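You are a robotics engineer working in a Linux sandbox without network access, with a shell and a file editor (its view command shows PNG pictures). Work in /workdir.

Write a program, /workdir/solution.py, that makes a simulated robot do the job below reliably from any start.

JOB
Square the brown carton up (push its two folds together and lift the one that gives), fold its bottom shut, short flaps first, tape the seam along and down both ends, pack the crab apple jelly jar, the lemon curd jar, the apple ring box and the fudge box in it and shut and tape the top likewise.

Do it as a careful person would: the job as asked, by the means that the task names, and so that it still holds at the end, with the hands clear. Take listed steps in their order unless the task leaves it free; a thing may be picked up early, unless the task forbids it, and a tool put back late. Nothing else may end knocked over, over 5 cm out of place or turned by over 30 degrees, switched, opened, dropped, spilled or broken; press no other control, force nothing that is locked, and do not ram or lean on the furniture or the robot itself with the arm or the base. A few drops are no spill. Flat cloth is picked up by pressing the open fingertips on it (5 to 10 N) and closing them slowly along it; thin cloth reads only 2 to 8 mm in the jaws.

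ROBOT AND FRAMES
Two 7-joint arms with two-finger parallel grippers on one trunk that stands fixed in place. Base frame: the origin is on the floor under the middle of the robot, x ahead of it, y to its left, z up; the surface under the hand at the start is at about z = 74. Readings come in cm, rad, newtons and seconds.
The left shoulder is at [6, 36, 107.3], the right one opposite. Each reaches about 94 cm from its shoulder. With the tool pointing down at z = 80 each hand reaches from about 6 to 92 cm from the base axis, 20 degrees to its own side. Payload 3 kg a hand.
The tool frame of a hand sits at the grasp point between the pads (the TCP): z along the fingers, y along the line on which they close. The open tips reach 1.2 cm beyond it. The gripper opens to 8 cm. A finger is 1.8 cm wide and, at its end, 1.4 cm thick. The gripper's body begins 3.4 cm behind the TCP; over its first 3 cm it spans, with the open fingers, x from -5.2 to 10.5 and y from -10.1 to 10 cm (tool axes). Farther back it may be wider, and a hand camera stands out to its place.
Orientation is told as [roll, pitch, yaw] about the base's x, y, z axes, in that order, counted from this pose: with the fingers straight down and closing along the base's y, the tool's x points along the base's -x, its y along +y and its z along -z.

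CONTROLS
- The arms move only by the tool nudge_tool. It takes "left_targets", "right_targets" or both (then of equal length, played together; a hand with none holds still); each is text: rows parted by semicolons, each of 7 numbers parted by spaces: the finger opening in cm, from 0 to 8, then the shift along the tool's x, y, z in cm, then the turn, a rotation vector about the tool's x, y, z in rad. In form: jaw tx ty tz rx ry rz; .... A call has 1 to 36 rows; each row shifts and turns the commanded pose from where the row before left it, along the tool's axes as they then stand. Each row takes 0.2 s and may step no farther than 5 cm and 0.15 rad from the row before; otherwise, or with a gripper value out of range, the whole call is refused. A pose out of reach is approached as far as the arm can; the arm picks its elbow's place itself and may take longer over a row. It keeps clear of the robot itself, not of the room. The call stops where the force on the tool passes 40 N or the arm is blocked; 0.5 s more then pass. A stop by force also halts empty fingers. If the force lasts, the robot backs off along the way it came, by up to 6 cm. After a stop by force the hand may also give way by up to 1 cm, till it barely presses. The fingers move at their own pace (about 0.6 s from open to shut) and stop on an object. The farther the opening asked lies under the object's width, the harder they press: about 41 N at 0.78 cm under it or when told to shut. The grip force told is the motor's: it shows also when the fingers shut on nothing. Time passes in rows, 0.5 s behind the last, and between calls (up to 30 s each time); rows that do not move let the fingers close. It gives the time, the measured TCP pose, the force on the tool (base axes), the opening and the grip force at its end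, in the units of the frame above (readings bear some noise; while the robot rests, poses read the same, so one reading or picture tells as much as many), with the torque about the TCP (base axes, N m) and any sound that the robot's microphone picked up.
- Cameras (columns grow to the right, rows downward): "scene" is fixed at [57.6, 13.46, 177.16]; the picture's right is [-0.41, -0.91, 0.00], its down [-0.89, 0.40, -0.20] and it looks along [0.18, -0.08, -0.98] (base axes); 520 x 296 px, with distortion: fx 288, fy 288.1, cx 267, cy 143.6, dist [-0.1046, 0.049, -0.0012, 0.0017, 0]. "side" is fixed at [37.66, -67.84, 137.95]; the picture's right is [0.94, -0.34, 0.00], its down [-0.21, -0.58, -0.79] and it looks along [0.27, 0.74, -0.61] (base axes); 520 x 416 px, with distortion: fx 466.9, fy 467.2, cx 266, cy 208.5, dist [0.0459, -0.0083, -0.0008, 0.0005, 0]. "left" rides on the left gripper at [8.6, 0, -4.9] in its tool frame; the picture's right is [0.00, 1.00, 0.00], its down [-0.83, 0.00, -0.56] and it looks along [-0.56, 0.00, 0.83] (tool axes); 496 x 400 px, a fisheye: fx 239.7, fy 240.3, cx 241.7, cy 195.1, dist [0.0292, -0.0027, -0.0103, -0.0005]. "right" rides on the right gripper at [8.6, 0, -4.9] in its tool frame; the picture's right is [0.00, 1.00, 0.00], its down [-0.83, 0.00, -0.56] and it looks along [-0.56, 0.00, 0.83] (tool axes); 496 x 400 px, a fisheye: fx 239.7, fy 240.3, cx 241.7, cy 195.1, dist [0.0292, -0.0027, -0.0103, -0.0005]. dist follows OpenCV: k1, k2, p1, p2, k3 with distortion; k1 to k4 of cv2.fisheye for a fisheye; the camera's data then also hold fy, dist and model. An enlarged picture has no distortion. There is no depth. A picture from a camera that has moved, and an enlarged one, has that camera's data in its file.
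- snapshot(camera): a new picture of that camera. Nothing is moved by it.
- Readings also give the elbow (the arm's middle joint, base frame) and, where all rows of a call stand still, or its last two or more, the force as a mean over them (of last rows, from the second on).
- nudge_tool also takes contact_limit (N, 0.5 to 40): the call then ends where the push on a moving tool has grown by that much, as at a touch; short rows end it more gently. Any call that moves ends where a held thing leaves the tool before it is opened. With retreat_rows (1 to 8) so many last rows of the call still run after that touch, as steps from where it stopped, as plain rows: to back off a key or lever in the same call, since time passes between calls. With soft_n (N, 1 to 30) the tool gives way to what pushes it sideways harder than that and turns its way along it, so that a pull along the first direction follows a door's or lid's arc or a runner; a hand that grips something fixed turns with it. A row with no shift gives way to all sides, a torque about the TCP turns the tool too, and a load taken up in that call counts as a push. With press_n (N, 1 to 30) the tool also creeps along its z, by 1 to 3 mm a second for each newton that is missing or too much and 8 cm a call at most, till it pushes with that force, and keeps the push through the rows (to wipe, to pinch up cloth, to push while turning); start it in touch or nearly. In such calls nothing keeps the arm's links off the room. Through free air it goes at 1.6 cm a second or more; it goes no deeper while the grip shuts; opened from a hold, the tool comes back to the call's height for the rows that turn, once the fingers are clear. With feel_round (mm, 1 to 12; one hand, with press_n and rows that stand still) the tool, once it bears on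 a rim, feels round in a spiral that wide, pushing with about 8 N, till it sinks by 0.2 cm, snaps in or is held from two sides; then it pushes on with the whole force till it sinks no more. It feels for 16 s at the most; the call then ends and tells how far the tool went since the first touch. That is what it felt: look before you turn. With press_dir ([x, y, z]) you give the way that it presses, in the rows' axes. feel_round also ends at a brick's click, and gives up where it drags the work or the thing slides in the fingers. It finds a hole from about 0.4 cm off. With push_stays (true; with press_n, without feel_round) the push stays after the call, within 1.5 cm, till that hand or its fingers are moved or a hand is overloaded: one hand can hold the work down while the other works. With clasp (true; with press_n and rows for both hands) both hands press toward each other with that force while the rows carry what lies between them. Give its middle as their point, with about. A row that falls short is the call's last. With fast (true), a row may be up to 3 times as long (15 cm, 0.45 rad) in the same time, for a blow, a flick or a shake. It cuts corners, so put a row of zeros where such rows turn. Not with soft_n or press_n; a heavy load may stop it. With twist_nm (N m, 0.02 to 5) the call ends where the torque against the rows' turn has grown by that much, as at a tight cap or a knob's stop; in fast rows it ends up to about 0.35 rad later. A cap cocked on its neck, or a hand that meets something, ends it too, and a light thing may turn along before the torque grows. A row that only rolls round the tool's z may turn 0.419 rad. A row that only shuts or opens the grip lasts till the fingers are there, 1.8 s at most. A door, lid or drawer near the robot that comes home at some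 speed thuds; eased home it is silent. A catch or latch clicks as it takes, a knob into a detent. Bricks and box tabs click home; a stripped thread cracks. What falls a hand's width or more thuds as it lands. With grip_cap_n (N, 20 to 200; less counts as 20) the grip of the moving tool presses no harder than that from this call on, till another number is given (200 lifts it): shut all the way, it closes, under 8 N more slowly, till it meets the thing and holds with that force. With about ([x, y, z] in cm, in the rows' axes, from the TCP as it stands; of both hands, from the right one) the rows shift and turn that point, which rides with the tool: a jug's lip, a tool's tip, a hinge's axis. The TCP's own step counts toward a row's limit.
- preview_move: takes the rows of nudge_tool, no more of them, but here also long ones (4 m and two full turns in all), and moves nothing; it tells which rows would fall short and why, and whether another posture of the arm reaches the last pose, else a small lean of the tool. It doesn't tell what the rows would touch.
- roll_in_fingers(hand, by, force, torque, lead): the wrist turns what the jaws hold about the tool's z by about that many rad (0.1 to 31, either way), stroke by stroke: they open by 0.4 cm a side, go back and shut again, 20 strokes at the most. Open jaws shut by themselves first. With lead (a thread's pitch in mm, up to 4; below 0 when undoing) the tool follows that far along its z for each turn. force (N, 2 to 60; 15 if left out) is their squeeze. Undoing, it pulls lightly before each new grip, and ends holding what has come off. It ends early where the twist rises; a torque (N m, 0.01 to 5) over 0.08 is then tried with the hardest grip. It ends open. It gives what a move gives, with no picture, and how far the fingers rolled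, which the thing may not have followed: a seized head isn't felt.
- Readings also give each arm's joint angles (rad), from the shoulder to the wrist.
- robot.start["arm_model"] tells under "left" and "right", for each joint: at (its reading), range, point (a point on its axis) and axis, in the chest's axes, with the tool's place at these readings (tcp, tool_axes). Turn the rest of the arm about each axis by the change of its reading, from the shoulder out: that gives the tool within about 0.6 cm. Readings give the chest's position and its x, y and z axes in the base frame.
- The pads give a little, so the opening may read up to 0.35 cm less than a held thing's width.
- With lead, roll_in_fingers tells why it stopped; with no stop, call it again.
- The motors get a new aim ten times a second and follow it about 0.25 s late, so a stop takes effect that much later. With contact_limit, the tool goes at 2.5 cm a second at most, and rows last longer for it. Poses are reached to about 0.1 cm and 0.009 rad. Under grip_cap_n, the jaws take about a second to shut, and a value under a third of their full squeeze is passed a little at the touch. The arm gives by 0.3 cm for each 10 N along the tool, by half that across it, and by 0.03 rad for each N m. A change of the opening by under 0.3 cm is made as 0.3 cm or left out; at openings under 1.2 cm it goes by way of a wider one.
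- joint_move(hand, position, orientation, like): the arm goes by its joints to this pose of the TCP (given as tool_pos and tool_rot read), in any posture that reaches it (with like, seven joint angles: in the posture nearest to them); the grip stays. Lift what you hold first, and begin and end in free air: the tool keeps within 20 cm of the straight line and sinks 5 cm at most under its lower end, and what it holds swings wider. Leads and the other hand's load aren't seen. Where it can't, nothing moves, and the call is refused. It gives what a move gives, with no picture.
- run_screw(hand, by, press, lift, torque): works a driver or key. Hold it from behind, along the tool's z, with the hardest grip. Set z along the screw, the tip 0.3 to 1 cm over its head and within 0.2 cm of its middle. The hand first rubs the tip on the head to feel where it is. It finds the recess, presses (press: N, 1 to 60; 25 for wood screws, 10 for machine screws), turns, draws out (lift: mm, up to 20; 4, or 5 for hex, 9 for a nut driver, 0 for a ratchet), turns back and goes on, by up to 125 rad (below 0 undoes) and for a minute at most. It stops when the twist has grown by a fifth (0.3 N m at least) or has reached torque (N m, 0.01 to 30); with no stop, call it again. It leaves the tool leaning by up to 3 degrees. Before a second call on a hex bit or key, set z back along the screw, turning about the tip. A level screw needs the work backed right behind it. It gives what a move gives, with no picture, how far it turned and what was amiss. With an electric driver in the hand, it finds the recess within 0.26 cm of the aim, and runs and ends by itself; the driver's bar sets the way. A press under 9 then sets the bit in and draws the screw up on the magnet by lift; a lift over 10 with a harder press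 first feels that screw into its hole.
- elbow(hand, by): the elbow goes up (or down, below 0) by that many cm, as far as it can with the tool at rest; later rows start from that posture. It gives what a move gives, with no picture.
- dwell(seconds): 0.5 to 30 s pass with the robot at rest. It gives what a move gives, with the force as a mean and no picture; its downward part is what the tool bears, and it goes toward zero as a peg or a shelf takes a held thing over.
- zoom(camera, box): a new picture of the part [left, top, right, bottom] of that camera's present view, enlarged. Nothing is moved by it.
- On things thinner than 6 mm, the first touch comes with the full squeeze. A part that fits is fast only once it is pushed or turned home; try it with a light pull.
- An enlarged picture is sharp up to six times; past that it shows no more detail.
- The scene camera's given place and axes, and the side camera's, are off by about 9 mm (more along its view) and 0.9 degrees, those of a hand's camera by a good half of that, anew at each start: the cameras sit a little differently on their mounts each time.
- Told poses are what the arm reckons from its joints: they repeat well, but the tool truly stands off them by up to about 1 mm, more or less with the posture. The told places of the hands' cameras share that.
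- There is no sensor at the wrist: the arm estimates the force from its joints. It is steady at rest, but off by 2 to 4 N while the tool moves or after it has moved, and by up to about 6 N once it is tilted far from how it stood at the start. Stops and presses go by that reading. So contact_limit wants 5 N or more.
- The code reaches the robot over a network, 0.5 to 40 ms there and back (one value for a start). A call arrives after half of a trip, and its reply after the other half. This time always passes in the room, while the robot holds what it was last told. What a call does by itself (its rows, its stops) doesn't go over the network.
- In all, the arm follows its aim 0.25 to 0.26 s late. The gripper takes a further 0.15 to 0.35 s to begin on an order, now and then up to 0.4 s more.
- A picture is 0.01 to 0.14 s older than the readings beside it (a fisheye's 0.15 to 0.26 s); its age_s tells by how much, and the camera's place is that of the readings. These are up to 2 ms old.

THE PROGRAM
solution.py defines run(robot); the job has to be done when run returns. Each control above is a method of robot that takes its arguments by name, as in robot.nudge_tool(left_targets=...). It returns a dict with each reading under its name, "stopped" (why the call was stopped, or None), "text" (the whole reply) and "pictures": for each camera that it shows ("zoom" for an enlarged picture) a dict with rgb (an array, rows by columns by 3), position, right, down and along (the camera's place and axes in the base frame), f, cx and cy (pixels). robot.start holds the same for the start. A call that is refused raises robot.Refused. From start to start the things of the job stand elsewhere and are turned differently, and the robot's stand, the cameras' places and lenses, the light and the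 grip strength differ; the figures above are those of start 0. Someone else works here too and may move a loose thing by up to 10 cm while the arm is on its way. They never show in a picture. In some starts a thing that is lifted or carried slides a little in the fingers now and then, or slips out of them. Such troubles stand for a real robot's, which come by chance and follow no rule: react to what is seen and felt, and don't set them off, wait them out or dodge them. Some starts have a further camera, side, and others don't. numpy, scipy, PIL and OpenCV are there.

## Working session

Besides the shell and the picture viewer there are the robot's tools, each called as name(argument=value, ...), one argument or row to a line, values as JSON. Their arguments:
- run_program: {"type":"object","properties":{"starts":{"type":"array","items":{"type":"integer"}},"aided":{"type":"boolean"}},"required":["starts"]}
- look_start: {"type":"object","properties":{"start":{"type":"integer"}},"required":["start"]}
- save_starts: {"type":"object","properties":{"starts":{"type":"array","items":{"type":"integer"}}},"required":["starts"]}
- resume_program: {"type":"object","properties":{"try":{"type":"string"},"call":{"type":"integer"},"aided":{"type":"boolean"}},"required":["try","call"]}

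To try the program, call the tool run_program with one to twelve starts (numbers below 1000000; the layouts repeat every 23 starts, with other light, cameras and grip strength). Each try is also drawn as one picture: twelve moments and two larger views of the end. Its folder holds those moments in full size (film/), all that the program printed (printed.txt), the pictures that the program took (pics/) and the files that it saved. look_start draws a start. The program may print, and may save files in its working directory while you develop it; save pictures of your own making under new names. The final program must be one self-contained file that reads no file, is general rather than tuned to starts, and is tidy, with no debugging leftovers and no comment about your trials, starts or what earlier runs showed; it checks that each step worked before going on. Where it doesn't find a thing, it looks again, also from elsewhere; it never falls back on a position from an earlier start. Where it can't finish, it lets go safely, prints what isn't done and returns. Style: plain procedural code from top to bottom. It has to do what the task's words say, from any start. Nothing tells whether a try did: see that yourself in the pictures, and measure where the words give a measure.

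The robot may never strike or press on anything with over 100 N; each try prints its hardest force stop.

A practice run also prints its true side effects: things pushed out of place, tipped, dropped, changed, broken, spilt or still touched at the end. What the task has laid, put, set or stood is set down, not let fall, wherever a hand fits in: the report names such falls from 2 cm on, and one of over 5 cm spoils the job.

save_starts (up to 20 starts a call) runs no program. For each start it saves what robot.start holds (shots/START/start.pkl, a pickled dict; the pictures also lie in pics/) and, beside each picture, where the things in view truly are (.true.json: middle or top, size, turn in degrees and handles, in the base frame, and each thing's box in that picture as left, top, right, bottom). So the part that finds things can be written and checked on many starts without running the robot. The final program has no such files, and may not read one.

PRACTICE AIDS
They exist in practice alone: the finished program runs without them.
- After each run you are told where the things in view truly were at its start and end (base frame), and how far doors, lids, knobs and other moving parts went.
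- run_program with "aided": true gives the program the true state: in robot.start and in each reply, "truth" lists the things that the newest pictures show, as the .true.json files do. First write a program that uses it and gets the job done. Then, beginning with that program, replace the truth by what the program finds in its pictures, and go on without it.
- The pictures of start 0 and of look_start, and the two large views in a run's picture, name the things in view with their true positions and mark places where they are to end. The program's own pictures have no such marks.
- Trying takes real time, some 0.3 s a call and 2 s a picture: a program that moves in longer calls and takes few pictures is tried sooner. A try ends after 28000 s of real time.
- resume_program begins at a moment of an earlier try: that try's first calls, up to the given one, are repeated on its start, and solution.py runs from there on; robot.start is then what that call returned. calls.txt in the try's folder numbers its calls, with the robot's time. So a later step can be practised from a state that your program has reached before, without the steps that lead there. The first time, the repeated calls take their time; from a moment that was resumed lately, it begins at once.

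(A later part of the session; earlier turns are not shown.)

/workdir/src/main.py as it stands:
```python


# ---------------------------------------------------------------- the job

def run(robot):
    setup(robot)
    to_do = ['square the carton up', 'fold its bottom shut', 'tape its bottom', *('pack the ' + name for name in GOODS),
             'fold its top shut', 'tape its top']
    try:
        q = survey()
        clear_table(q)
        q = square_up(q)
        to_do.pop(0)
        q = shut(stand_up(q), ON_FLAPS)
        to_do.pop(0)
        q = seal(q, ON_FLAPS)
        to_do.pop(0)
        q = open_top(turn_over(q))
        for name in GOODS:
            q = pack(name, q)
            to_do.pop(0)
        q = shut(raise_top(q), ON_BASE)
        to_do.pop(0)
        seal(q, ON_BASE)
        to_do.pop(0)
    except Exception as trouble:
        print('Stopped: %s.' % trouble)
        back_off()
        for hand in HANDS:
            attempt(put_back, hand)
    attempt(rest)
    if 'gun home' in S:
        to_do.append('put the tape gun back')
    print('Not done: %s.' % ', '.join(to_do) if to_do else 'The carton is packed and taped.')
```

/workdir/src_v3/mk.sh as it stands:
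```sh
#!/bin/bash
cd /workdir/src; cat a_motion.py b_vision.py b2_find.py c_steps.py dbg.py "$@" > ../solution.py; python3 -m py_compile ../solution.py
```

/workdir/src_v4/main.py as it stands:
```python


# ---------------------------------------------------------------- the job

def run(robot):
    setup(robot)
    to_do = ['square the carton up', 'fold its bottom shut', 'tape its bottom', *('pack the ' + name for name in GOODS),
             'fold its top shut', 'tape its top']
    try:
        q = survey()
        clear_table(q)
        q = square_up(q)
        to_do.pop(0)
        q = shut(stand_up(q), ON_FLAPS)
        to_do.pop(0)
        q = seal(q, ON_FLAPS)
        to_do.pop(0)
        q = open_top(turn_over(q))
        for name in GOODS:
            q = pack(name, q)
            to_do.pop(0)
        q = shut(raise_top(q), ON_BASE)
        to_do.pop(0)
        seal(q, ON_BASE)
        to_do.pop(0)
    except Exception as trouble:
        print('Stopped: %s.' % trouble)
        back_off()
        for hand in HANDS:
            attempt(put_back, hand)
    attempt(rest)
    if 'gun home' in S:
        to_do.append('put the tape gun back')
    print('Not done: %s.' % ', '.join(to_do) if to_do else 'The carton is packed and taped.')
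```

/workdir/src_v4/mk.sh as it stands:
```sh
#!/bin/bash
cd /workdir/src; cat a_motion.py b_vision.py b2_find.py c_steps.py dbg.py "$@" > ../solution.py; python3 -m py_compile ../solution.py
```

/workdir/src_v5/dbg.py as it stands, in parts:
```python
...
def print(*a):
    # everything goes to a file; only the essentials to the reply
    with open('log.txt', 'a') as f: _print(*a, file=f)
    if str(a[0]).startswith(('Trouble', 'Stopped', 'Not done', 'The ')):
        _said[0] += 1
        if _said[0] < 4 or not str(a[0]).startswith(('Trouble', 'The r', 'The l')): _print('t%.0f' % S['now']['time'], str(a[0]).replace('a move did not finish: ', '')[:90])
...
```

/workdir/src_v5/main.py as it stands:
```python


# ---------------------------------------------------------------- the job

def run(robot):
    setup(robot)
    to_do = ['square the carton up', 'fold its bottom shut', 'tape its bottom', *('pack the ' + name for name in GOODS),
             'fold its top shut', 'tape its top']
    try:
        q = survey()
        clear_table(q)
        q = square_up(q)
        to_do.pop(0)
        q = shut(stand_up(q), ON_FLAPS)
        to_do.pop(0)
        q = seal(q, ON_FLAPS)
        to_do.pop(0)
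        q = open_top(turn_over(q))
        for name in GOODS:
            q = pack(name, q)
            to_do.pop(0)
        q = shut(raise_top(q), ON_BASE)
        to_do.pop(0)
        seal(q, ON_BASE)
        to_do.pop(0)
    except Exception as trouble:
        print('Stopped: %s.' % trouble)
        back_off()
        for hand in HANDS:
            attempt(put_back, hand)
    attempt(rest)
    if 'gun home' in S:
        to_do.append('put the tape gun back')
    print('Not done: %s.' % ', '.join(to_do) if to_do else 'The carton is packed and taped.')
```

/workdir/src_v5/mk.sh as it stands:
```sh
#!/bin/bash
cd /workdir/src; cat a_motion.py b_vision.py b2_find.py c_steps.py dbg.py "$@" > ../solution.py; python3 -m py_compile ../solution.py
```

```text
truly, at the end (base frame, cm): brown carton middle [73.7, -6.1, 79.0], turned -139.0 degrees; crab apple jelly jar middle [67.1, -7.1, 77.8], turned -46.0 degrees; brown carton inside top [68.7, -0.3, 74.8], turned -139.0 degrees; lemon curd jar middle [69.4, 5.8, 77.8], turned -136.0 degrees; apple ring box middle [73.7, 0.6, 77.7], turned -49.0 degrees; fudge box middle [62.8, -1.6, 76.7], turned -49.0 degrees; brown carton right top flap middle [63.2, -4.9, 83.4], turned to 89.7 degrees (shut 90.0, open 0.0); brown carton right wall middle [60.4, -7.5, 79.0], turned to 87.5 degrees (shut 90.0, open 0.0); brown carton back top flap middle [65.7, 2.2, 83.8], turned to 90.0 degrees (shut 90.0, open 0.0); brown carton back wall middle [63.2, 5.1, 79.0], turned to 92.5 degrees (shut 90.0, open 0.0); brown carton front top flap middle [71.2, -3.2, 83.8], turned to 90.0 degrees (shut 90.0, open 0.0); brown carton left top flap middle [73.8, 3.9, 83.4], turned to 89.7 degrees (shut 90.0, open 0.0); brown carton right bottom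 flap middle [63.2, -4.9, 74.5], turned to 89.7 degrees (shut 90.0, open 0.0); brown carton left wall middle [76.5, 6.6, 79.0], turned to 87.5 degrees (shut 90.0, open 0.0); brown carton back bottom flap middle [65.7, 2.2, 74.2], turned to 90.0 degrees (shut 90.0, open 0.0); brown carton front bottom flap middle [71.2, -3.2, 74.2], turned to 90.0 degrees (shut 90.0, open 0.0)
truly, parts that move: brown carton left bottom flap turns from 90 (shut) to 0 (open) degrees: 0 at the start, 0 to 112.8 on the way, 89.7 at the end; brown carton front bottom flap turns from 90 (shut) to 0 (open) degrees: 0 at the start, -2.7 to 90.3 on the way, 90 at the end; brown carton left wall turns from 90 (shut) to 0 (open) degrees: 2 at the start, 2 to 135 on the way, 87.5 at the end; brown carton left top flap turns from 90 (shut) to 0 (open) degrees: 0 at the start, -124.6 to 103.3 on the way, 89.7 at the end; brown carton front top flap turns from 90 (shut) to 0 (open) degrees: 0 at the start, -125.5 to 90.3 on the way, 90 at the end; brown carton back bottom flap turns from 90 (shut) to 0 (open) degrees: 0 at the start, -1.5 to 90.3 on the way, 90 at the end; brown carton right bottom flap turns from 90 (shut) to 0 (open) degrees: -0 at the start, -0 to 116.3 on the way, 89.7 at the end; brown carton right wall turns from 90 (shut) to 0 (open) degrees: 2 at the start, 2 to 135 on the way, 87.5 at the end
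The carton is packed and taped.

start 209: the program ran to its end; ended at 261 s after 182 calls; force stops 0; side effects: none; picture: runs/088_start209/film.png
truly, at the start (base frame, cm): crab apple jelly jar middle [66.5, 19.1, 77.1], turned 17.0 degrees; brown carton inside top [64.0, 1.2, 81.8], turned -89.0 degrees; lemon curd jar middle [60.1, -30.5, 77.1], turned 2.0 degrees; apple ring box middle [80.1, 22.2, 77.0], turned 148.0 degrees; fudge box middle [68.5, -36.3, 76.0], turned -151.0 degrees; brown carton right bottom flap middle [60.2, -16.9, 74.4], turned to -0.0 degrees (shut 90.0, open 0.0); brown carton left bottom flap middle [59.9, 4.2, 74.8], turned to 0.0 degrees (shut 90.0, open 0.0); brown carton back bottom flap middle [59.8, -13.9, 75.1], turned to 0.0 degrees (shut 90.0, open 0.0); brown carton front bottom flap middle [59.6, 1.1, 74.2], turned to 0.0 degrees (shut 90.0, open 0.0); brown carton back wall middle [68.4, -13.7, 75.1], turned to 178.0 degrees (shut 90.0, open 0.0); brown carton left wall middle [68.1, 4.3, 74.8], turned to 2.0 degrees (shut 90.0, open 0.0); brown carton left top flap middle [76.4, 4.4, 74.8], turned to 0.0 degrees (shut 90.0, open 0.0); brown carton back top flap middle [77.0, -13.6, 75.1], turned to 0.0 degrees (shut 90.0, open 0.0); brown carton front top flap middle [76.8, 1.4, 74.2], turned to 0.0 degrees (shut 90.0, open 0.0); red tape gun middle [72.2, 37.7, 76.9], turned -1.0 degrees
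truly, at the end (base frame, cm): brown carton middle [68.2, 1.3, 74.2], turned -89.0 degrees; crab apple jelly jar middle [66.9, 53.0, 77.1], turned 45.0 degrees; brown carton inside top [64.0, 1.2, 81.8], turned -89.0 degrees; lemon curd jar middle [60.9, -50.0, 77.1], turned -14.0 degrees; apple ring box middle [78.6, 34.9, 82.5], turned 171.0 degrees; fudge box middle [73.9, -50.0, 76.0], turned 180.0 degrees; brown carton right bottom flap middle [60.2, -16.9, 74.4], turned to -0.0 degrees (shut 90.0, open 0.0); brown carton back bottom flap middle [59.8, -13.9, 75.1], turned to 0.0 degrees (shut 90.0, open 0.0); red tape gun middle [71.9, 37.8, 76.9], turned -1.0 degrees; brown carton back wall middle [68.4, -13.7, 75.1], turned to 178.0 degrees (shut 90.0, open 0.0); brown carton left bottom flap middle [59.9, 4.2, 74.8], turned to 0.0 degrees (shut 90.0, open 0.0); brown carton back top flap middle [77.0, -13.6, 75.1], turned to 0.0 degrees (shut 90.0, open 0.0); brown carton left wall middle [68.1, 4.3, 74.8], turned to 2.0 degrees (shut 90.0, open 0.0); brown carton front bottom flap middle [59.6, 1.1, 74.2], turned to 0.0 degrees (shut 90.0, open 0.0)
truly, parts that move: brown carton right bottom flap turns from 90 (shut) to 0 (open) degrees: -0 at the start, -0 to -0 on the way, -0 at the end; brown carton left bottom flap turns from 90 (shut) to 0 (open) degrees: 0 at the start, 0 to 0 on the way, 0 at the end; brown carton back bottom flap turns from 90 (shut) to 0 (open) degrees: 0 at the start, 0 to 0 on the way, 0 at the end; brown carton front bottom flap turns from 90 (shut) to 0 (open) degrees: 0 at the start, 0 to 0 on the way, 0 at the end; brown carton back wall turns from 90 (shut) to 0 (open) degrees: 178 at the start, 178 to 178 on the way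, 178 at the end; brown carton left wall turns from 90 (shut) to 0 (open) degrees: 2 at the start, 2 to 2 on the way, 2 at the end; brown carton left top flap turns from 90 (shut) to 0 (open) degrees: 0 at the start, 0 to 0 on the way, 0 at the end; brown carton back top flap turns from 90 (shut) to 0 (open) degrees: 0 at the start, 0 to 0 on the way, 0 at the end
Trouble: a move did not finish: stopped in row 2 (left hand): the held thing left the tool; the commanded pose is now the measured one
Trouble: a move did not finish: stopped in row 10 (left hand): the held thing left the tool; the commanded pose is now the measured one
Trouble: the apple ring box is not where it was seen
Trouble: a hand met something on its way
Trouble: the apple ring box is not where it was seen
Trouble: the apple ring box is not where it was seen
Stopped: the apple ring box cannot be moved out of the way.
Not done: square the carton up, fold its bottom shut, tape its bottom, pack the crab apple jelly jar, pack the lemon curd jar, pack the apple ring box, pack the fudge box, fold its top shut, tape its top.

start 210: the program ran to its end; ended at 1025 s after 441 calls; force stops 0; side effects: none; picture: runs/088_start210/film.png
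truly, at the start (base frame, cm): brown carton middle [69.4, 0.6, 74.2], turned -80.0 degrees; crab apple jelly jar middle [64.4, 20.8, 77.1], turned -54.0 degrees; brown carton inside top [65.2, -0.1, 81.8], turned -80.0 degrees; lemon curd jar middle [57.2, -19.0, 77.1], turned -113.0 degrees; apple ring box middle [90.8, 7.8, 77.0], turned -140.0 degrees; fudge box middle [77.4, -34.1, 76.0], turned 75.0 degrees; brown carton left wall middle [68.9, 3.6, 74.8], turned to 2.0 degrees (shut 90.0, open 0.0); brown carton left bottom flap middle [60.7, 2.2, 74.8], turned to 0.0 degrees (shut 90.0, open 0.0); red tape gun middle [76.0, 36.7, 76.9], turned -2.0 degrees; brown carton left top flap middle [77.0, 5.0, 74.8], turned to 0.0 degrees (shut 90.0, open 0.0); brown carton back bottom flap middle [63.3, -15.6, 75.1], turned to 0.0 degrees (shut 90.0, open 0.0); brown carton front bottom flap middle [60.8, -0.8, 74.2], turned to 0.0 degrees (shut 90.0, open 0.0); brown carton front top flap middle [77.9, 2.1, 74.2], turned to 0.0 degrees (shut 90.0, open 0.0); brown carton back wall middle [71.9, -14.2, 75.1], turned to 178.0 degrees (shut 90.0, open 0.0); brown carton back top flap middle [80.4, -12.7, 75.1], turned to 0.0 degrees (shut 90.0, open 0.0)
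truly, at the end (base frame, cm): brown carton middle [73.9, -6.3, 79.0], turned -140.0 degrees; crab apple jelly jar middle [67.4, -7.3, 77.8], turned -65.0 degrees; apple ring box middle [74.2, 0.2, 77.7], turned 131.0 degrees; brown carton right top flap middle [63.4, -5.0, 83.4], turned to 89.7 degrees (shut 90.0, open 0.0); brown carton right wall middle [60.6, -7.6, 79.0], turned to 87.5 degrees (shut 90.0, open 0.0); brown carton back top flap middle [66.0, 2.1, 83.8], turned to 90.0 degrees (shut 90.0, open 0.0); red tape gun middle [76.0, 36.8, 76.9], turned 0.0 degrees; brown carton back wall middle [63.5, 5.0, 79.0], turned to 92.5 degrees (shut 90.0, open 0.0); brown carton front top flap middle [71.4, -3.4, 83.8], turned to 90.0 degrees (shut 90.0, open 0.0); brown carton left top flap middle [74.0, 3.7, 83.4], turned to 89.7 degrees (shut 90.0, open 0.0); brown carton left wall middle [76.8, 6.3, 79.0], turned to 87.5 degrees (shut 90.0, open 0.0); brown carton back bottom flap middle [66.0, 2.1, 74.2], turned to 90.0 degrees (shut 90.0, open 0.0); brown carton front bottom flap middle [71.4, -3.4, 74.2], turned to 90.0 degrees (shut 90.0, open 0.0); brown carton left bottom flap middle [74.0, 3.7, 74.5], turned to 89.7 degrees (shut 90.0, open 0.0)
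truly, parts that move: brown carton left wall turns from 90 (shut) to 0 (open) degrees: 2 at the start, 2 to 135 on the way, 87.5 at the end; brown carton left bottom flap turns from 90 (shut) to 0 (open) degrees: 0 at the start, 0 to 113.1 on the way, 89.7 at the end; brown carton left top flap turns from 90 (shut) to 0 (open) degrees: 0 at the start, -123.6 to 102.3 on the way, 89.7 at the end; brown carton back bottom flap turns from 90 (shut) to 0 (open) degrees: 0 at the start, -1.5 to 90.3 on the way, 90 at the end; brown carton front bottom flap turns from 90 (shut) to 0 (open) degrees: 0 at the start, -1.1 to 90.3 on the way, 90 at the end; brown carton front top flap turns from 90 (shut) to 0 (open) degrees: 0 at the start, -125.9 to 90.3 on the way, 90 at the end; brown carton back wall turns from 90 (shut) to 0 (open) degrees: 178 at the start, 45 to 178 on the way, 92.5 at the end; brown carton back top flap turns from 90 (shut) to 0 (open) degrees: 0 at the start, -124.8 to 90.3 on the way, 90 at the end
The carton is packed and taped.

start 211: the program ran to its end; ended at 1264 s after 563 calls; force stops 0; side effects: none; picture: runs/088_start211/film.png
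truly, at the start (base frame, cm): crab apple jelly jar middle [62.3, 26.0, 77.1], turned -99.0 degrees; brown carton inside top [68.8, 7.5, 81.8], turned -90.0 degrees; lemon curd jar middle [77.6, -30.7, 77.1], turned 172.0 degrees; apple ring box middle [74.1, 24.9, 77.0], turned 61.0 degrees; fudge box middle [72.2, -22.8, 76.0], turned 150.0 degrees; brown carton right bottom flap middle [64.8, -10.5, 74.4], turned to -0.0 degrees (shut 90.0, open 0.0); brown carton back bottom flap middle [64.4, -7.5, 75.1], turned to 0.0 degrees (shut 90.0, open 0.0); brown carton left bottom flap middle [64.8, 10.5, 74.8], turned to 0.0 degrees (shut 90.0, open 0.0); brown carton right wall middle [73.0, -10.6, 74.4], turned to 2.0 degrees (shut 90.0, open 0.0); brown carton back wall middle [73.0, -7.5, 75.1], turned to 178.0 degrees (shut 90.0, open 0.0); brown carton front bottom flap middle [64.4, 7.5, 74.2], turned to 0.0 degrees (shut 90.0, open 0.0); brown carton right top flap middle [81.2, -10.5, 74.4], turned to -0.0 degrees (shut 90.0, open 0.0); brown carton back top flap middle [81.6, -7.5, 75.1], turned to 0.0 degrees (shut 90.0, open 0.0); brown carton left wall middle [73.0, 10.5, 74.8], turned to 2.0 degrees (shut 90.0, open 0.0); red tape gun middle [72.9, 38.8, 76.9], turned 0.0 degrees; brown carton left top flap middle [81.2, 10.5, 74.8], turned to 0.0 degrees (shut 90.0, open 0.0)
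truly, at the end (base frame, cm): brown carton middle [73.1, -6.7, 79.0], turned -141.0 degrees; crab apple jelly jar middle [66.3, -7.1, 77.8], turned -115.0 degrees; brown carton inside top [68.3, -0.7, 74.8], turned -141.0 degrees; lemon curd jar middle [68.9, 5.1, 77.8], turned -69.0 degrees; apple ring box middle [73.5, 0.0, 77.7], turned -50.0 degrees; fudge box middle [62.2, -1.7, 76.7], turned -52.0 degrees; brown carton right top flap middle [62.6, -5.1, 83.4], turned to 89.7 degrees (shut 90.0, open 0.0); brown carton right wall middle [59.7, -7.6, 79.0], turned to 87.5 degrees (shut 90.0, open 0.0); red tape gun middle [73.4, 37.0, 76.9], turned 4.0 degrees; brown carton back top flap middle [65.4, 1.9, 83.8], turned to 89.9 degrees (shut 90.0, open 0.0); brown carton front top flap middle [70.7, -3.7, 83.8], turned to 90.0 degrees (shut 90.0, open 0.0); brown carton back wall middle [63.0, 4.9, 79.0], turned to 92.5 degrees (shut 90.0, open 0.0); brown carton left top flap middle [73.5, 3.3, 83.4], turned to 89.7 degrees (shut 90.0, open 0.0); brown carton right bottom flap middle [62.6, -5.1, 74.5], turned to 89.7 degrees (shut 90.0, open 0.0); brown carton left wall middle [76.4, 5.8, 79.0], turned to 87.5 degrees (shut 90.0, open 0.0); brown carton back bottom flap middle [65.4, 1.9, 74.2], turned to 90.0 degrees (shut 90.0, open 0.0)
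truly, parts that move: brown carton right bottom flap turns from 90 (shut) to 0 (open) degrees: -0 at the start, -0 to 116.1 on the way, 89.7 at the end; brown carton back bottom flap turns from 90 (shut) to 0 (open) degrees: 0 at the start, -1.5 to 90.3 on the way, 90 at the end; brown carton left bottom flap turns from 90 (shut) to 0 (open) degrees: 0 at the start, 0 to 113.7 on the way, 89.7 at the end; brown carton right wall turns from 90 (shut) to 0 (open) degrees: 2 at the start, 2 to 135 on the way, 87.5 at the end; brown carton back wall turns from 90 (shut) to 0 (open) degrees: 178 at the start, 45 to 178 on the way, 92.5 at the end; brown carton front bottom flap turns from 90 (shut) to 0 (open) degrees: 0 at the start, -1.1 to 90.3 on the way, 90 at the end; brown carton right top flap turns from 90 (shut) to 0 (open) degrees: -0 at the start, -125.5 to 102.2 on the way, 89.7 at the end; brown carton back top flap turns from 90 (shut) to 0 (open) degrees: 0 at the start, -126.6 to 90.3 on the way, 89.9 at the end
Trouble: a move did not finish: stopped in row 4 (left hand): the held thing left the tool; the commanded pose is now the measured one
Trouble: a move did not finish: stopped in row 6 (left hand): the held thing left the tool; the commanded pose is now the measured one
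Trouble: a move did not finish: stopped in row 3 (left hand): the held thing left the tool; the commanded pose is now the measured one
The carton is packed and taped.
```

```bash
cd /workdir; ls runs/088_start204 runs/088_start204/film; head -c 1500 runs/088_start204/calls.txt; grep -n "left the tool" runs/088_start2*/calls.txt | cut -c1-250
```

```text
runs/088_start204:
calls.txt
film
film.png
pics
printed.txt
solution.py

runs/088_start204/film:
00_0s.png
01_47s.png
02_88s.png
03_136s.png
04_200s.png
05_282s.png
06_400s.png
07_550s.png
08_758s.png
09_889s.png
10_1044s.png
11_1201s.png
1 1.1 s dwell
2 3.0 s nudge_tool
3 4.0 s dwell
4 4.0 s snapshot
5 4.1 s snapshot
6 7.1 s nudge_tool
7 8.1 s dwell
8 8.1 s snapshot
9 8.1 s snapshot
10 10.2 s nudge_tool
11 11.2 s dwell
12 11.2 s snapshot
13 11.3 s snapshot
14 19.9 s nudge_tool
15 20.9 s dwell
16 20.9 s snapshot
17 22.4 s nudge_tool
18 24.5 s nudge_tool
19 26.8 s nudge_tool
20 27.7 s nudge_tool
21 29.6 s nudge_tool
22 32.3 s nudge_tool
23 33.8 s nudge_tool
24 34.9 s nudge_tool
25 36.5 s nudge_tool
26 40.2 s nudge_tool
27 41.2 s dwell
28 41.2 s snapshot
29 42.4 s nudge_tool
30 44.5 s nudge_tool
31 46.9 s nudge_tool
32 47.8 s nudge_tool
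33 50.9 s nudge_tool
34 53.6 s nudge_tool
35 55.1 s nudge_tool
36 56.2 s nudge_tool
37 57.7 s nudge_tool
38 60.6 s nudge_tool
39 61.6 s dwell
40 61.6 s snapshot
41 62.7 s nudge_tool
42 64.8 s nudge_tool
43 67.3 s nudge_tool
44 68.2 s nudge_tool
45 71.8 s nudge_tool
46 74.4 s nudge_tool
47 75.9 s nudge_tool
48 77.0 s nudge_tool
49 78.6 s nudge_tool
50 81.2 s nudge_tool
51 82.3 s dwell
52 82.3 s snapshot
53 83.5 s nudge_tool
54 85.7 s nudge_tool
55 88.0 s nudge_tool
56 88.9 s nudge_tool
57 92.2 s nudge_tool
58 94.8 s nudge_tool
59 96.3 s nudge_tool
60 97.5 s nudge_tool
61 99.0 s nudge_tool
62 102.7 s nudge_tool
63 103.7 s dwell
64 103.7 s snapshot
65 103.8 s snapshot
66 106.7 s nudge_tool
67 110.0 s nudge_tool
68 111.3 s nudge_tool
69 116.8 s nudge_tool
70 118.1 s nudge_tool
71 120.2 s nudge_tool
72 121.2 s dwell
73 121.2 s snapshot
74 121.3 s snapshot
75 124.7 s nudge_tool
76 128.
```

View /workdir/runs/088_start209/film.png

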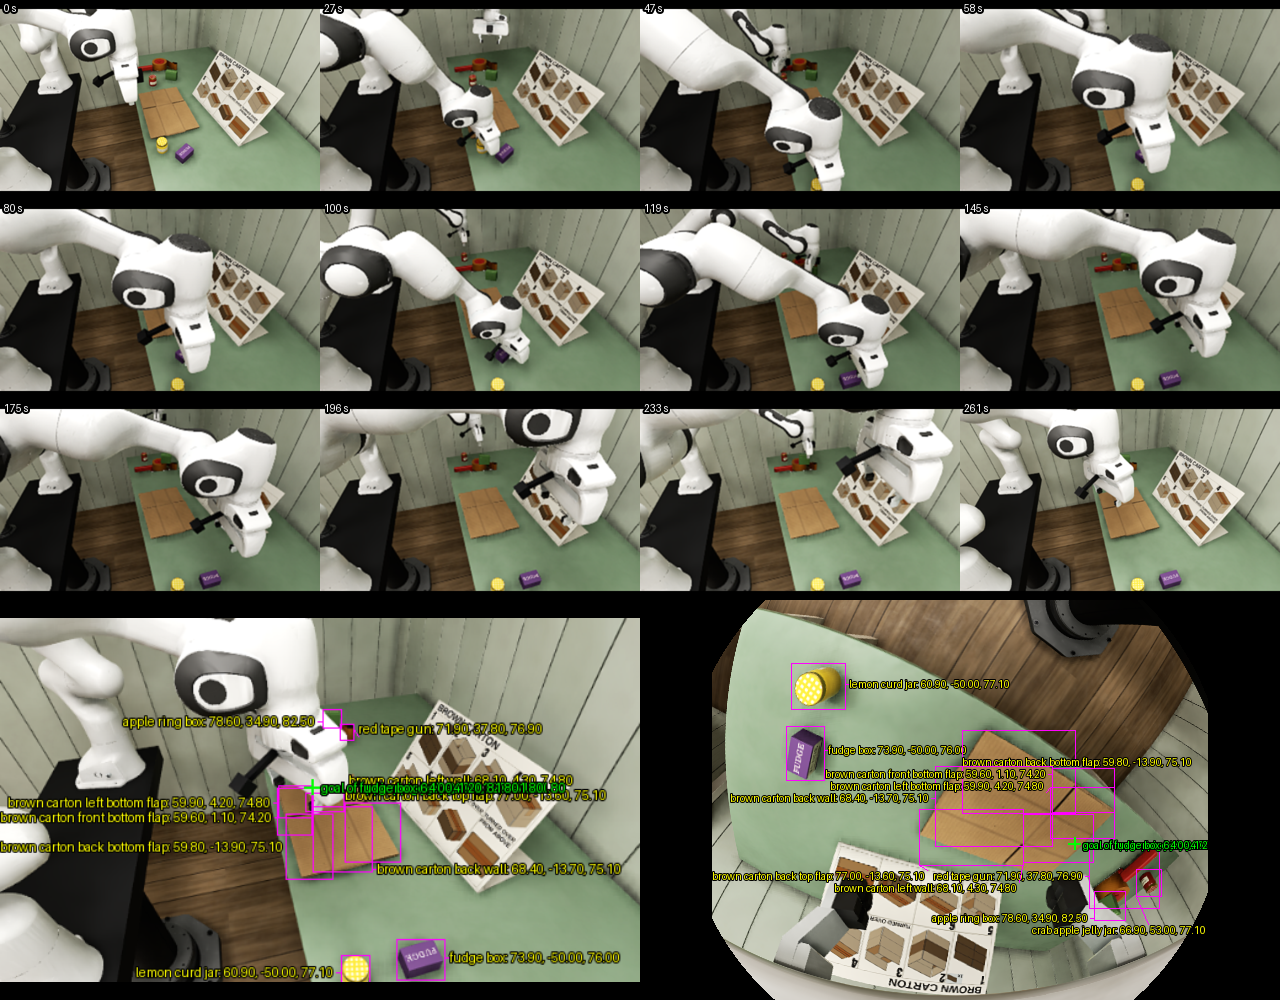

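View /workdir/runs/088_start204/film.png

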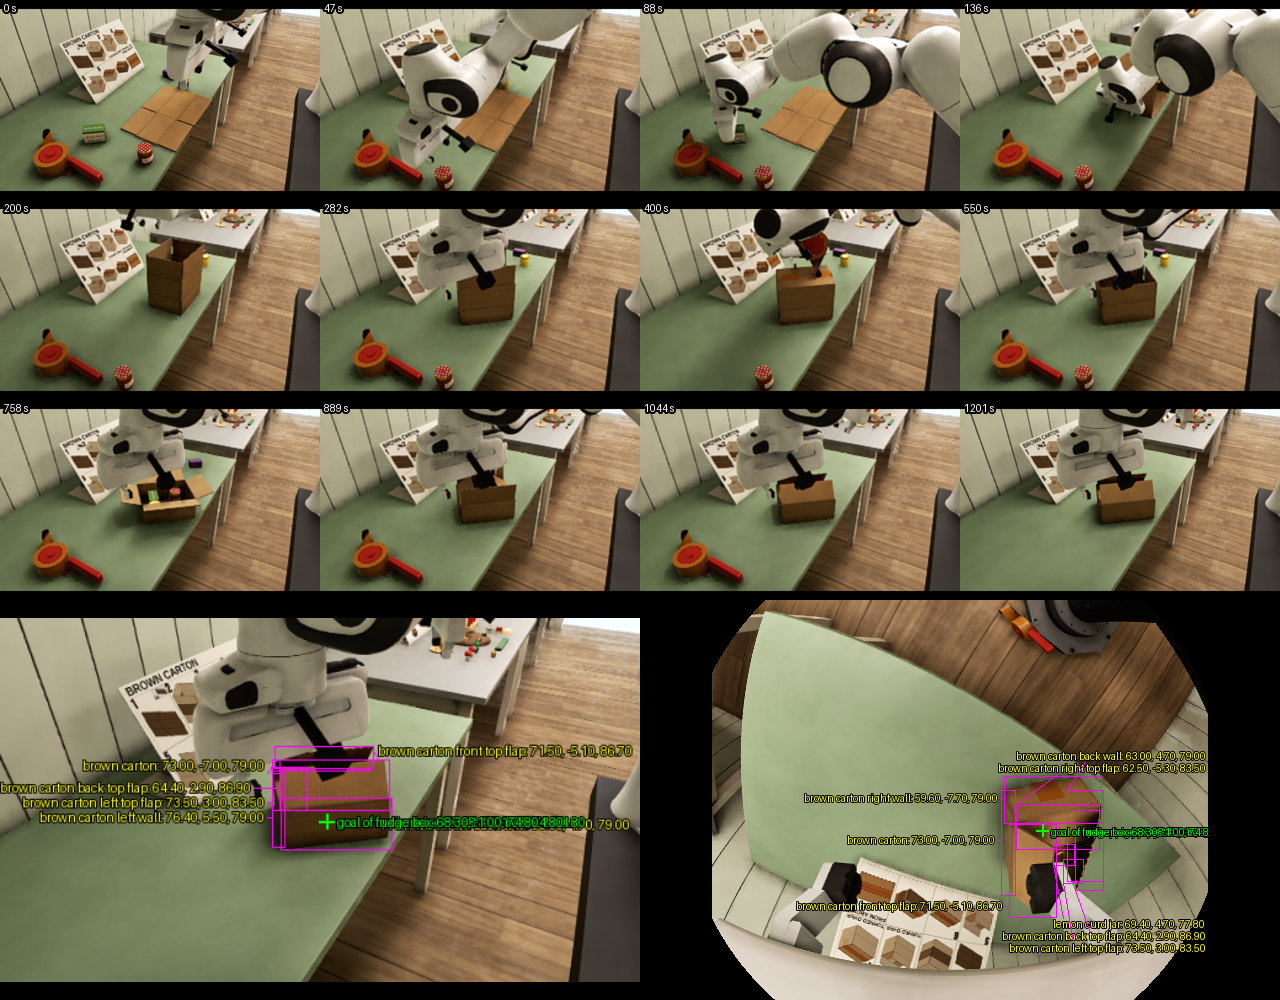

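```bash
cd /workdir && ls runs/088_start204/pics | grep -v json | tail -70 | tr '\n' ' '; echo; sed -n '440,571p' runs/088_start204/calls.txt | awk '{printf "%s:%s:%s ", $1,$2,substr($4,1,2)}'; cat runs/088_start204/printed.txt
```

```text
267_left.png 268_right.png 282_left.png 283_right.png 297_left.png 298_right.png 303_left.png 316_left.png 319_left.png 320_right.png 325_right.png 338_right.png 341_left.png 342_right.png 347_left.png 360_left.png 363_left.png 364_right.png 369_right.png 382_right.png 385_left.png 386_right.png 391_right.png 395_right.png 398_right.png 401_right.png 404_right.png 407_right.png 410_right.png 423_right.png 426_left.png 427_right.png 438_left.png 439_right.png 450_left.png 451_right.png 469_left.png 470_right.png 477_left.png 496_left.png 499_left.png 502_left.png 507_left.png 519_left.png 524_left.png 525_right.png 532_left.png 568_left.png 571_left.png 574_left.png 577_left.png 578_right.png 581_left.png 582_right.png 585_left.png 586_right.png 589_left.png 590_right.png 593_left.png 594_right.png 598_left.png 599_right.png 602_left.png 603_right.png 606_left.png 607_right.png 610_left.png 611_right.png 620_left.png 621_right.png 
440:985.5:jo 441:990.3:nu 442:991.3:dw 443:991.3:sn 444:993.9:nu 445:994.9:dw 446:994.9:sn 447:997.6:nu 448:998.6:dw 449:998.6:sn 450:1003.1:nu 451:1004.2:nu 452:1009.7:nu 453:1010.7:dw 454:1010.7:sn 455:1012.3:nu 456:1015.2:nu 457:1016.7:nu 458:1019.0:nu 459:1020.1:nu 460:1021.6:nu 461:1022.9:nu 462:1024.3:nu 463:1025.4:nu 464:1027.0:nu 465:1028.0:dw 466:1028.0:sn 467:1033.4:nu 468:1035.2:jo 469:1038.6:nu 470:1039.6:dw 471:1039.6:sn 472:1039.6:sn 473:1044.0:nu 474:1046.5:jo 475:1048.4:nu 476:1053.3:nu 477:1054.3:dw 478:1054.3:sn 479:1056.0:nu 480:1058.9:nu 481:1060.2:nu 482:1063.1:nu 483:1065.8:nu 484:1068.3:nu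 485:1069.5:nu 486:1070.6:nu 487:1077.1:nu 488:1078.2:nu 489:1078.9:nu 490:1079.6:nu 491:1080.3:nu 492:1081.1:nu 493:1081.8:nu 494:1084.9:nu 495:1087.2:nu 496:1088.7:nu 497:1092.6:nu 498:1093.7:nu 499:1098.1:nu 500:1100.0:nu 501:1100.8:nu 502:1101.9:nu 503:1103.0:nu 504:1109.4:nu 505:1110.5:nu 506:1111.8:nu 507:1112.6:nu 508:1115.5:nu 509:1119.4:nu 510:1121.5:jo 511:1125.0:nu 512:1126.0:dw 513:1126.0:sn 514:1128.6:nu 515:1129.6:dw 516:1129.6:sn 517:1132.2:nu 518:1133.2:dw 519:1133.2:sn 520:1136.7:nu 521:1137.7:dw 522:1137.7:sn 523:1137.7:sn 524:1140.9:nu 525:1141.9:dw 526:1141.9:sn 527:1141.9:sn 528:1143.9:nu 529:1144.9:dw 530:1144.9:sn 531:1145.0:sn 532:1150.8:nu 533:1151.8:dw 534:1151.8:sn 535:1151.9:sn 536:1154.9:nu 537:1155.9:dw 538:1155.9:sn 539:1155.9:sn 540:1158.1:nu 541:1159.1:dw 542:1159.1:sn 543:1159.1:sn 544:1164.7:nu 545:1165.7:dw 546:1165.7:sn 547:1165.8:sn 548:1168.7:nu 549:1169.7:dw 550:1169.7:sn 551:1169.8:sn 552:1171.8:nu 553:1172.8:dw 554:1172.8:sn 555:1172.9:sn 556:1175.2:nu 557:1176.5:nu 558:1177.3:nu 559:1178.6:nu 560:1181.5:nu 561:1187.2:jo 562:1190.5:nu 563:1191.5:dw 564:1191.5:sn 565:1191.6:sn 566:1193.5:nu 567:1194.8:nu 568:1195.5:nu 569:1196.8:nu 570:1200.1:nu 571:1201.2:jo Trouble: a move did not finish: stopped in row 12 (right hand): the held thing left the tool; the commanded pose is now the measured one
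Trouble: a move did not finish: stopped in row 5 (left hand): the held thing left the tool; the commanded pose is now the measured one
Trouble: a move did not finish: stopped in row 29 (left hand): the held thing left the tool; the commanded pose is now the measured one
Trouble: the tape gun is not to be found
Stopped: the tape gun is not at hand.
Not done: tape its top, put the tape gun back.
```

```bash
cd /workdir && python3 - <<'P'
import glob,re,os
import numpy as np
for d in sorted(glob.glob('runs/0[6-8]*')):
    if not os.path.exists(d+'/log.txt') or not os.path.exists(d+'/joints.txt'): continue
    L=open(d+'/log.txt').read().split('\n'); J=open(d+'/joints.txt').read().split('\n')
    for i,l in enumerate(L):
        m=re.match(r'\s*stopped t(\d+) stopped in row (\d+) \((\w+) hand\): the held',l)
        if not m: continue
        t=int(m[1]); h=m[3][0]
        k=[n for n,j in enumerate(J) if j.startswith('t%d '%t)]
        if not k: continue
        k=k[0]
        def st(j):
            mm=re.search(h+r' \[[^\]]*\] p(\[[^\]]*\]) F\[[^\]]*\] g([\d.]+)/(\d+)',j); return np.array(eval(mm[1])),float(mm[2]),int(mm[3])
        n=k-1
        while n>0 and st(J[n-1])[2]>10 and st(J[n-1])[1]>1.5: n-=1
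        p0,g,f=st(J[n]); p=st(J[k])[0]
        print(d[5:],J[k].split()[1][:34].ljust(34),'row',m[2].rjust(2),'dt',t-int(J[n].split()[0][1:]),'moved',np.round(p-p0,0),'gap',g,f,'|',L[-2][:22])
P
```

```text
067_start113 take_gun<tape<seal                 row  6 dt 2 moved [ 0. -0.  6.] gap 2.21 26 | Not done: tape its top
067_start113 put_back<seal                      row  3 dt 80 moved [0. 0. 5.] gap 2.21 26 | Not done: tape its top
067_start115 travel<tape<seal                   row 22 dt 8 moved [  2. -19.  34.] gap 2.21 43 | Not done: tape its top
067_start119 travel<put_back<seal               row 23 dt 58 moved [ 0.  0. 35.] gap 2.18 32 | Not done: tape its top
067_start120 pick<carry<pack                    row  2 dt 1 moved [-0.  0.  3.] gap 4.17 21 | Not done: tape its top
067_start120 take_gun<tape<seal                 row 12 dt 3 moved [ 0.  0. 15.] gap 2.18 22 | Not done: tape its top
067_start120 take_gun<tape<seal                 row  7 dt 2 moved [0. 0. 9.] gap 2.18 22 | Not done: tape its top
069_start123 travel<tape<seal                   row  4 dt 12 moved [-0.  0. 15.] gap 2.19 36 | The carton is packed a
069_start124 travel<tape<seal                   row 10 dt 13 moved [ 0. -8. 21.] gap 2.2 36 | The carton is packed a
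069_start125 travel<carry<park                  row  4 dt 3 moved [-1. -4.  9.] gap 4.35 16 | Not done: square the c
069_start125 travel<carry<park                  row  3 dt 2 moved [-2.  2.  8.] gap 4.58 18 | Not done: square the c
069_start126 travel<carry<pack                  row  4 dt 2 moved [ 0.  0. 13.] gap 3.96 18 | The carton is packed a
070_start118 pick<carry<park                    row  3 dt 2 moved [-1.  0.  2.] gap 4.79 17 | Trouble: a move did no
070_start125 pick<carry<park                    row  5 dt 2 moved [-2.  0.  5.] gap 4.74 16 | Trouble: the apple rin
076_start130 right_gun<fetch_gun<return_gun     row  4 dt 1 moved [0. 0. 6.] gap 2.21 16 | Stopped the tape gun i
078_start130 right_gun<fetch_gun<return_gun     row 14 dt 4 moved [ 0.  0. 21.] gap 4.13 16 | Stopped the tape gun d
080_start135 pick<carry<park                    row  2 dt 1 moved [0. 0. 3.] gap 4.95 18 | The carton is packed a
080_start135 travel<carry<pack                  row  6 dt 3 moved [ 0.  2. 16.] gap 4.92 18 | The carton is packed a
080_start139 travel<carry<park                  row  7 dt 3 moved [-4. 11.  8.] gap 4.91 18 | The carton is packed a
080_start143 travel<carry<park                  row  9 dt 4 moved [ 8. -9.  8.] gap 4.36 18 | The carton is packed a
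080_start145 travel<carry<park                  row  8 dt 3 moved [-5. -5.  8.] gap 4.29 22 | The carton is packed a
080_start146 travel<carry<pack                  row  5 dt 2 moved [ 0.  0. 15.] gap 4.93 22 | Not done: tape its top
080_start146 travel<carry<pack                  row  4 dt 2 moved [ 0. -0. 11.] gap 5.02 22 | Not done: tape its top
```

```bash
cd /workdir && src/mk.sh main.py
```

```text
(no output)
```

run_program(
  starts=[204,209],
  aided=true,
)

```text
start 204: the program ran to its end; ended at 1431 s after 649 calls; force stops 0; side effects: none; picture: runs/089_start204/film.png
truly, at the start (base frame, cm): brown carton middle [64.9, 7.7, 74.2], turned -92.0 degrees; crab apple jelly jar middle [60.5, 26.0, 77.1], turned -101.0 degrees; brown carton inside top [60.6, 7.8, 81.8], turned -92.0 degrees; lemon curd jar middle [68.3, -21.3, 77.1], turned 118.0 degrees; apple ring box middle [81.8, 26.7, 77.0], turned -143.0 degrees; fudge box middle [79.1, -28.1, 76.0], turned -11.0 degrees; brown carton right bottom flap middle [56.1, -10.1, 74.4], turned to -0.0 degrees (shut 90.0, open 0.0); brown carton back bottom flap middle [55.8, -7.1, 75.1], turned to 0.0 degrees (shut 90.0, open 0.0); brown carton right wall middle [64.4, -10.3, 74.4], turned to 2.0 degrees (shut 90.0, open 0.0); brown carton back wall middle [64.5, -7.3, 75.1], turned to 178.0 degrees (shut 90.0, open 0.0); brown carton left bottom flap middle [56.7, 10.9, 74.8], turned to 0.0 degrees (shut 90.0, open 0.0); brown carton back top flap middle [73.1, -7.5, 75.1], turned to 0.0 degrees (shut 90.0, open 0.0); brown carton front bottom flap middle [56.2, 7.9, 74.2], turned to 0.0 degrees (shut 90.0, open 0.0); brown carton left wall middle [64.9, 10.7, 74.8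], turned to 2.0 degrees (shut 90.0, open 0.0); brown carton left top flap middle [73.2, 10.5, 74.8], turned to 0.0 degrees (shut 90.0, open 0.0); brown carton front top flap middle [73.5, 7.4, 74.2], turned to 0.0 degrees (shut 90.0, open 0.0)
truly, at the end (base frame, cm): brown carton middle [73.1, -7.2, 79.0], turned -142.0 degrees; crab apple jelly jar middle [66.5, -7.7, 77.8], turned -103.0 degrees; brown carton inside top [68.4, -1.1, 74.8], turned -142.0 degrees; lemon curd jar middle [69.3, 4.7, 77.8], turned -114.0 degrees; apple ring box middle [73.4, -0.7, 77.7], turned 129.0 degrees; fudge box middle [62.5, -2.4, 76.7], turned 128.0 degrees; brown carton right top flap middle [62.6, -5.5, 83.4], turned to 89.9 degrees (shut 90.0, open 0.0); brown carton right wall middle [59.7, -8.0, 79.0], turned to 87.5 degrees (shut 90.0, open 0.0); brown carton front top flap middle [70.8, -4.2, 83.8], turned to 90.2 degrees (shut 90.0, open 0.0); brown carton back top flap middle [65.5, 1.5, 83.8], turned to 90.2 degrees (shut 90.0, open 0.0); brown carton back wall middle [63.1, 4.5, 79.0], turned to 92.5 degrees (shut 90.0, open 0.0); brown carton left top flap middle [73.6, 2.8, 83.4], turned to 89.9 degrees (shut 90.0, open 0.0); brown carton right bottom flap middle [62.6, -5.5, 74.5], turned to 89.7 degrees (shut 90.0, open 0.0); brown carton left wall middle [76.5, 5.3, 79.0], turned to 87.5 degrees (shut 90.0, open 0.0); brown carton front bottom flap middle [70.8, -4.2, 74.2], turned to 90.0 degrees (shut 90.0, open 0.0); brown carton back bottom flap middle [65.5, 1.5, 74.2], turned to 90.0 degrees (shut 90.0, open 0.0)
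truly, parts that move: brown carton right bottom flap turns from 90 (shut) to 0 (open) degrees: -0 at the start, -0 to 115.5 on the way, 89.7 at the end; brown carton back bottom flap turns from 90 (shut) to 0 (open) degrees: 0 at the start, -1.5 to 90.3 on the way, 90 at the end; brown carton right wall turns from 90 (shut) to 0 (open) degrees: 2 at the start, 2 to 135 on the way, 87.5 at the end; brown carton back wall turns from 90 (shut) to 0 (open) degrees: 178 at the start, 45 to 178 on the way, 92.5 at the end; brown carton left bottom flap turns from 90 (shut) to 0 (open) degrees: 0 at the start, 0 to 113.6 on the way, 89.7 at the end; brown carton back top flap turns from 90 (shut) to 0 (open) degrees: 0 at the start, -125.4 to 90.3 on the way, 90.2 at the end; brown carton front bottom flap turns from 90 (shut) to 0 (open) degrees: 0 at the start, -1.9 to 90.3 on the way, 90 at the end; brown carton left wall turns from 90 (shut) to 0 (open) degrees: 2 at the start, 2 to 135 on the way, 87.5 at the end
t48 Trouble: stopped in row 2 (right hand): the held thing left the tool; the commanded pose i
t411 Trouble: stopped in row 5 (left hand): the held thing left the tool; the commanded pose is
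t971 Trouble: the lemon curd jar is not between the fingers
t1431 The carton is packed and taped.

start 209: the program ran to its end; ended at 1033 s after 454 calls; force stops 0; side effects: none; picture: runs/089_start209/film.png
truly, at the start (base frame, cm): crab apple jelly jar middle [66.5, 19.1, 77.1], turned 17.0 degrees; brown carton inside top [64.0, 1.2, 81.8], turned -89.0 degrees; lemon curd jar middle [60.1, -30.5, 77.1], turned 2.0 degrees; apple ring box middle [80.1, 22.2, 77.0], turned 148.0 degrees; fudge box middle [68.5, -36.3, 76.0], turned -151.0 degrees; brown carton right bottom flap middle [60.2, -16.9, 74.4], turned to -0.0 degrees (shut 90.0, open 0.0); brown carton left bottom flap middle [59.9, 4.2, 74.8], turned to 0.0 degrees (shut 90.0, open 0.0); brown carton back bottom flap middle [59.8, -13.9, 75.1], turned to 0.0 degrees (shut 90.0, open 0.0); brown carton front bottom flap middle [59.6, 1.1, 74.2], turned to 0.0 degrees (shut 90.0, open 0.0); brown carton back wall middle [68.4, -13.7, 75.1], turned to 178.0 degrees (shut 90.0, open 0.0); brown carton left wall middle [68.1, 4.3, 74.8], turned to 2.0 degrees (shut 90.0, open 0.0); brown carton left top flap middle [76.4, 4.4, 74.8], turned to 0.0 degrees (shut 90.0, open 0.0); brown carton back top flap middle [77.0, -13.6, 75.1], turned to 0.0 degrees (shut 90.0, open 0.0); brown carton front top flap middle [76.8, 1.4, 74.2], turned to 0.0 degrees (shut 90.0, open 0.0); red tape gun middle [72.2, 37.7, 76.9], turned -1.0 degrees
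truly, at the end (base frame, cm): brown carton middle [72.4, -7.1, 79.0], turned -141.0 degrees; crab apple jelly jar middle [65.8, -7.9, 77.8], turned 8.0 degrees; brown carton inside top [67.5, -1.2, 74.8], turned -141.0 degrees; lemon curd jar middle [68.5, 4.5, 77.8], turned 120.0 degrees; apple ring box middle [72.7, -0.7, 77.7], turned 129.0 degrees; fudge box middle [61.5, -2.5, 76.7], turned -51.0 degrees; brown carton right top flap middle [61.9, -5.6, 83.4], turned to 89.7 degrees (shut 90.0, open 0.0); brown carton right wall middle [59.0, -8.1, 79.0], turned to 87.5 degrees (shut 90.0, open 0.0); red tape gun middle [72.8, 37.9, 76.9], turned 1.0 degrees; brown carton front top flap middle [70.0, -4.1, 83.8], turned to 90.0 degrees (shut 90.0, open 0.0); brown carton back top flap middle [64.6, 1.4, 83.8], turned to 89.9 degrees (shut 90.0, open 0.0); brown carton back wall middle [62.2, 4.4, 79.0], turned to 92.5 degrees (shut 90.0, open 0.0); brown carton left top flap middle [72.7, 2.9, 83.4], turned to 89.7 degrees (shut 90.0, open 0.0); brown carton right bottom flap middle [61.9, -5.6, 74.5], turned to 89.7 degrees (shut 90.0, open 0.0); brown carton left wall middle [75.5, 5.4, 79.0], turned to 87.5 degrees (shut 90.0, open 0.0); brown carton front bottom flap middle [70.0, -4.1, 74.2], turned to 90.0 degrees (shut 90.0, open 0.0)
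truly, parts that move: brown carton right bottom flap turns from 90 (shut) to 0 (open) degrees: -0 at the start, -0 to 116.1 on the way, 89.7 at the end; brown carton left bottom flap turns from 90 (shut) to 0 (open) degrees: 0 at the start, 0 to 113.5 on the way, 89.7 at the end; brown carton back bottom flap turns from 90 (shut) to 0 (open) degrees: 0 at the start, -1.5 to 90.3 on the way, 90 at the end; brown carton front bottom flap turns from 90 (shut) to 0 (open) degrees: 0 at the start, -1.9 to 90.3 on the way, 90 at the end; brown carton back wall turns from 90 (shut) to 0 (open) degrees: 178 at the start, 45 to 178 on the way, 92.5 at the end; brown carton left wall turns from 90 (shut) to 0 (open) degrees: 2 at the start, 2 to 135 on the way, 87.5 at the end; brown carton left top flap turns from 90 (shut) to 0 (open) degrees: 0 at the start, -123.6 to 104.4 on the way, 89.7 at the end; brown carton back top flap turns from 90 (shut) to 0 (open) degrees: 0 at the start, -125 to 90.3 on the way, 89.9 at the end
t1033 The carton is packed and taped.
```

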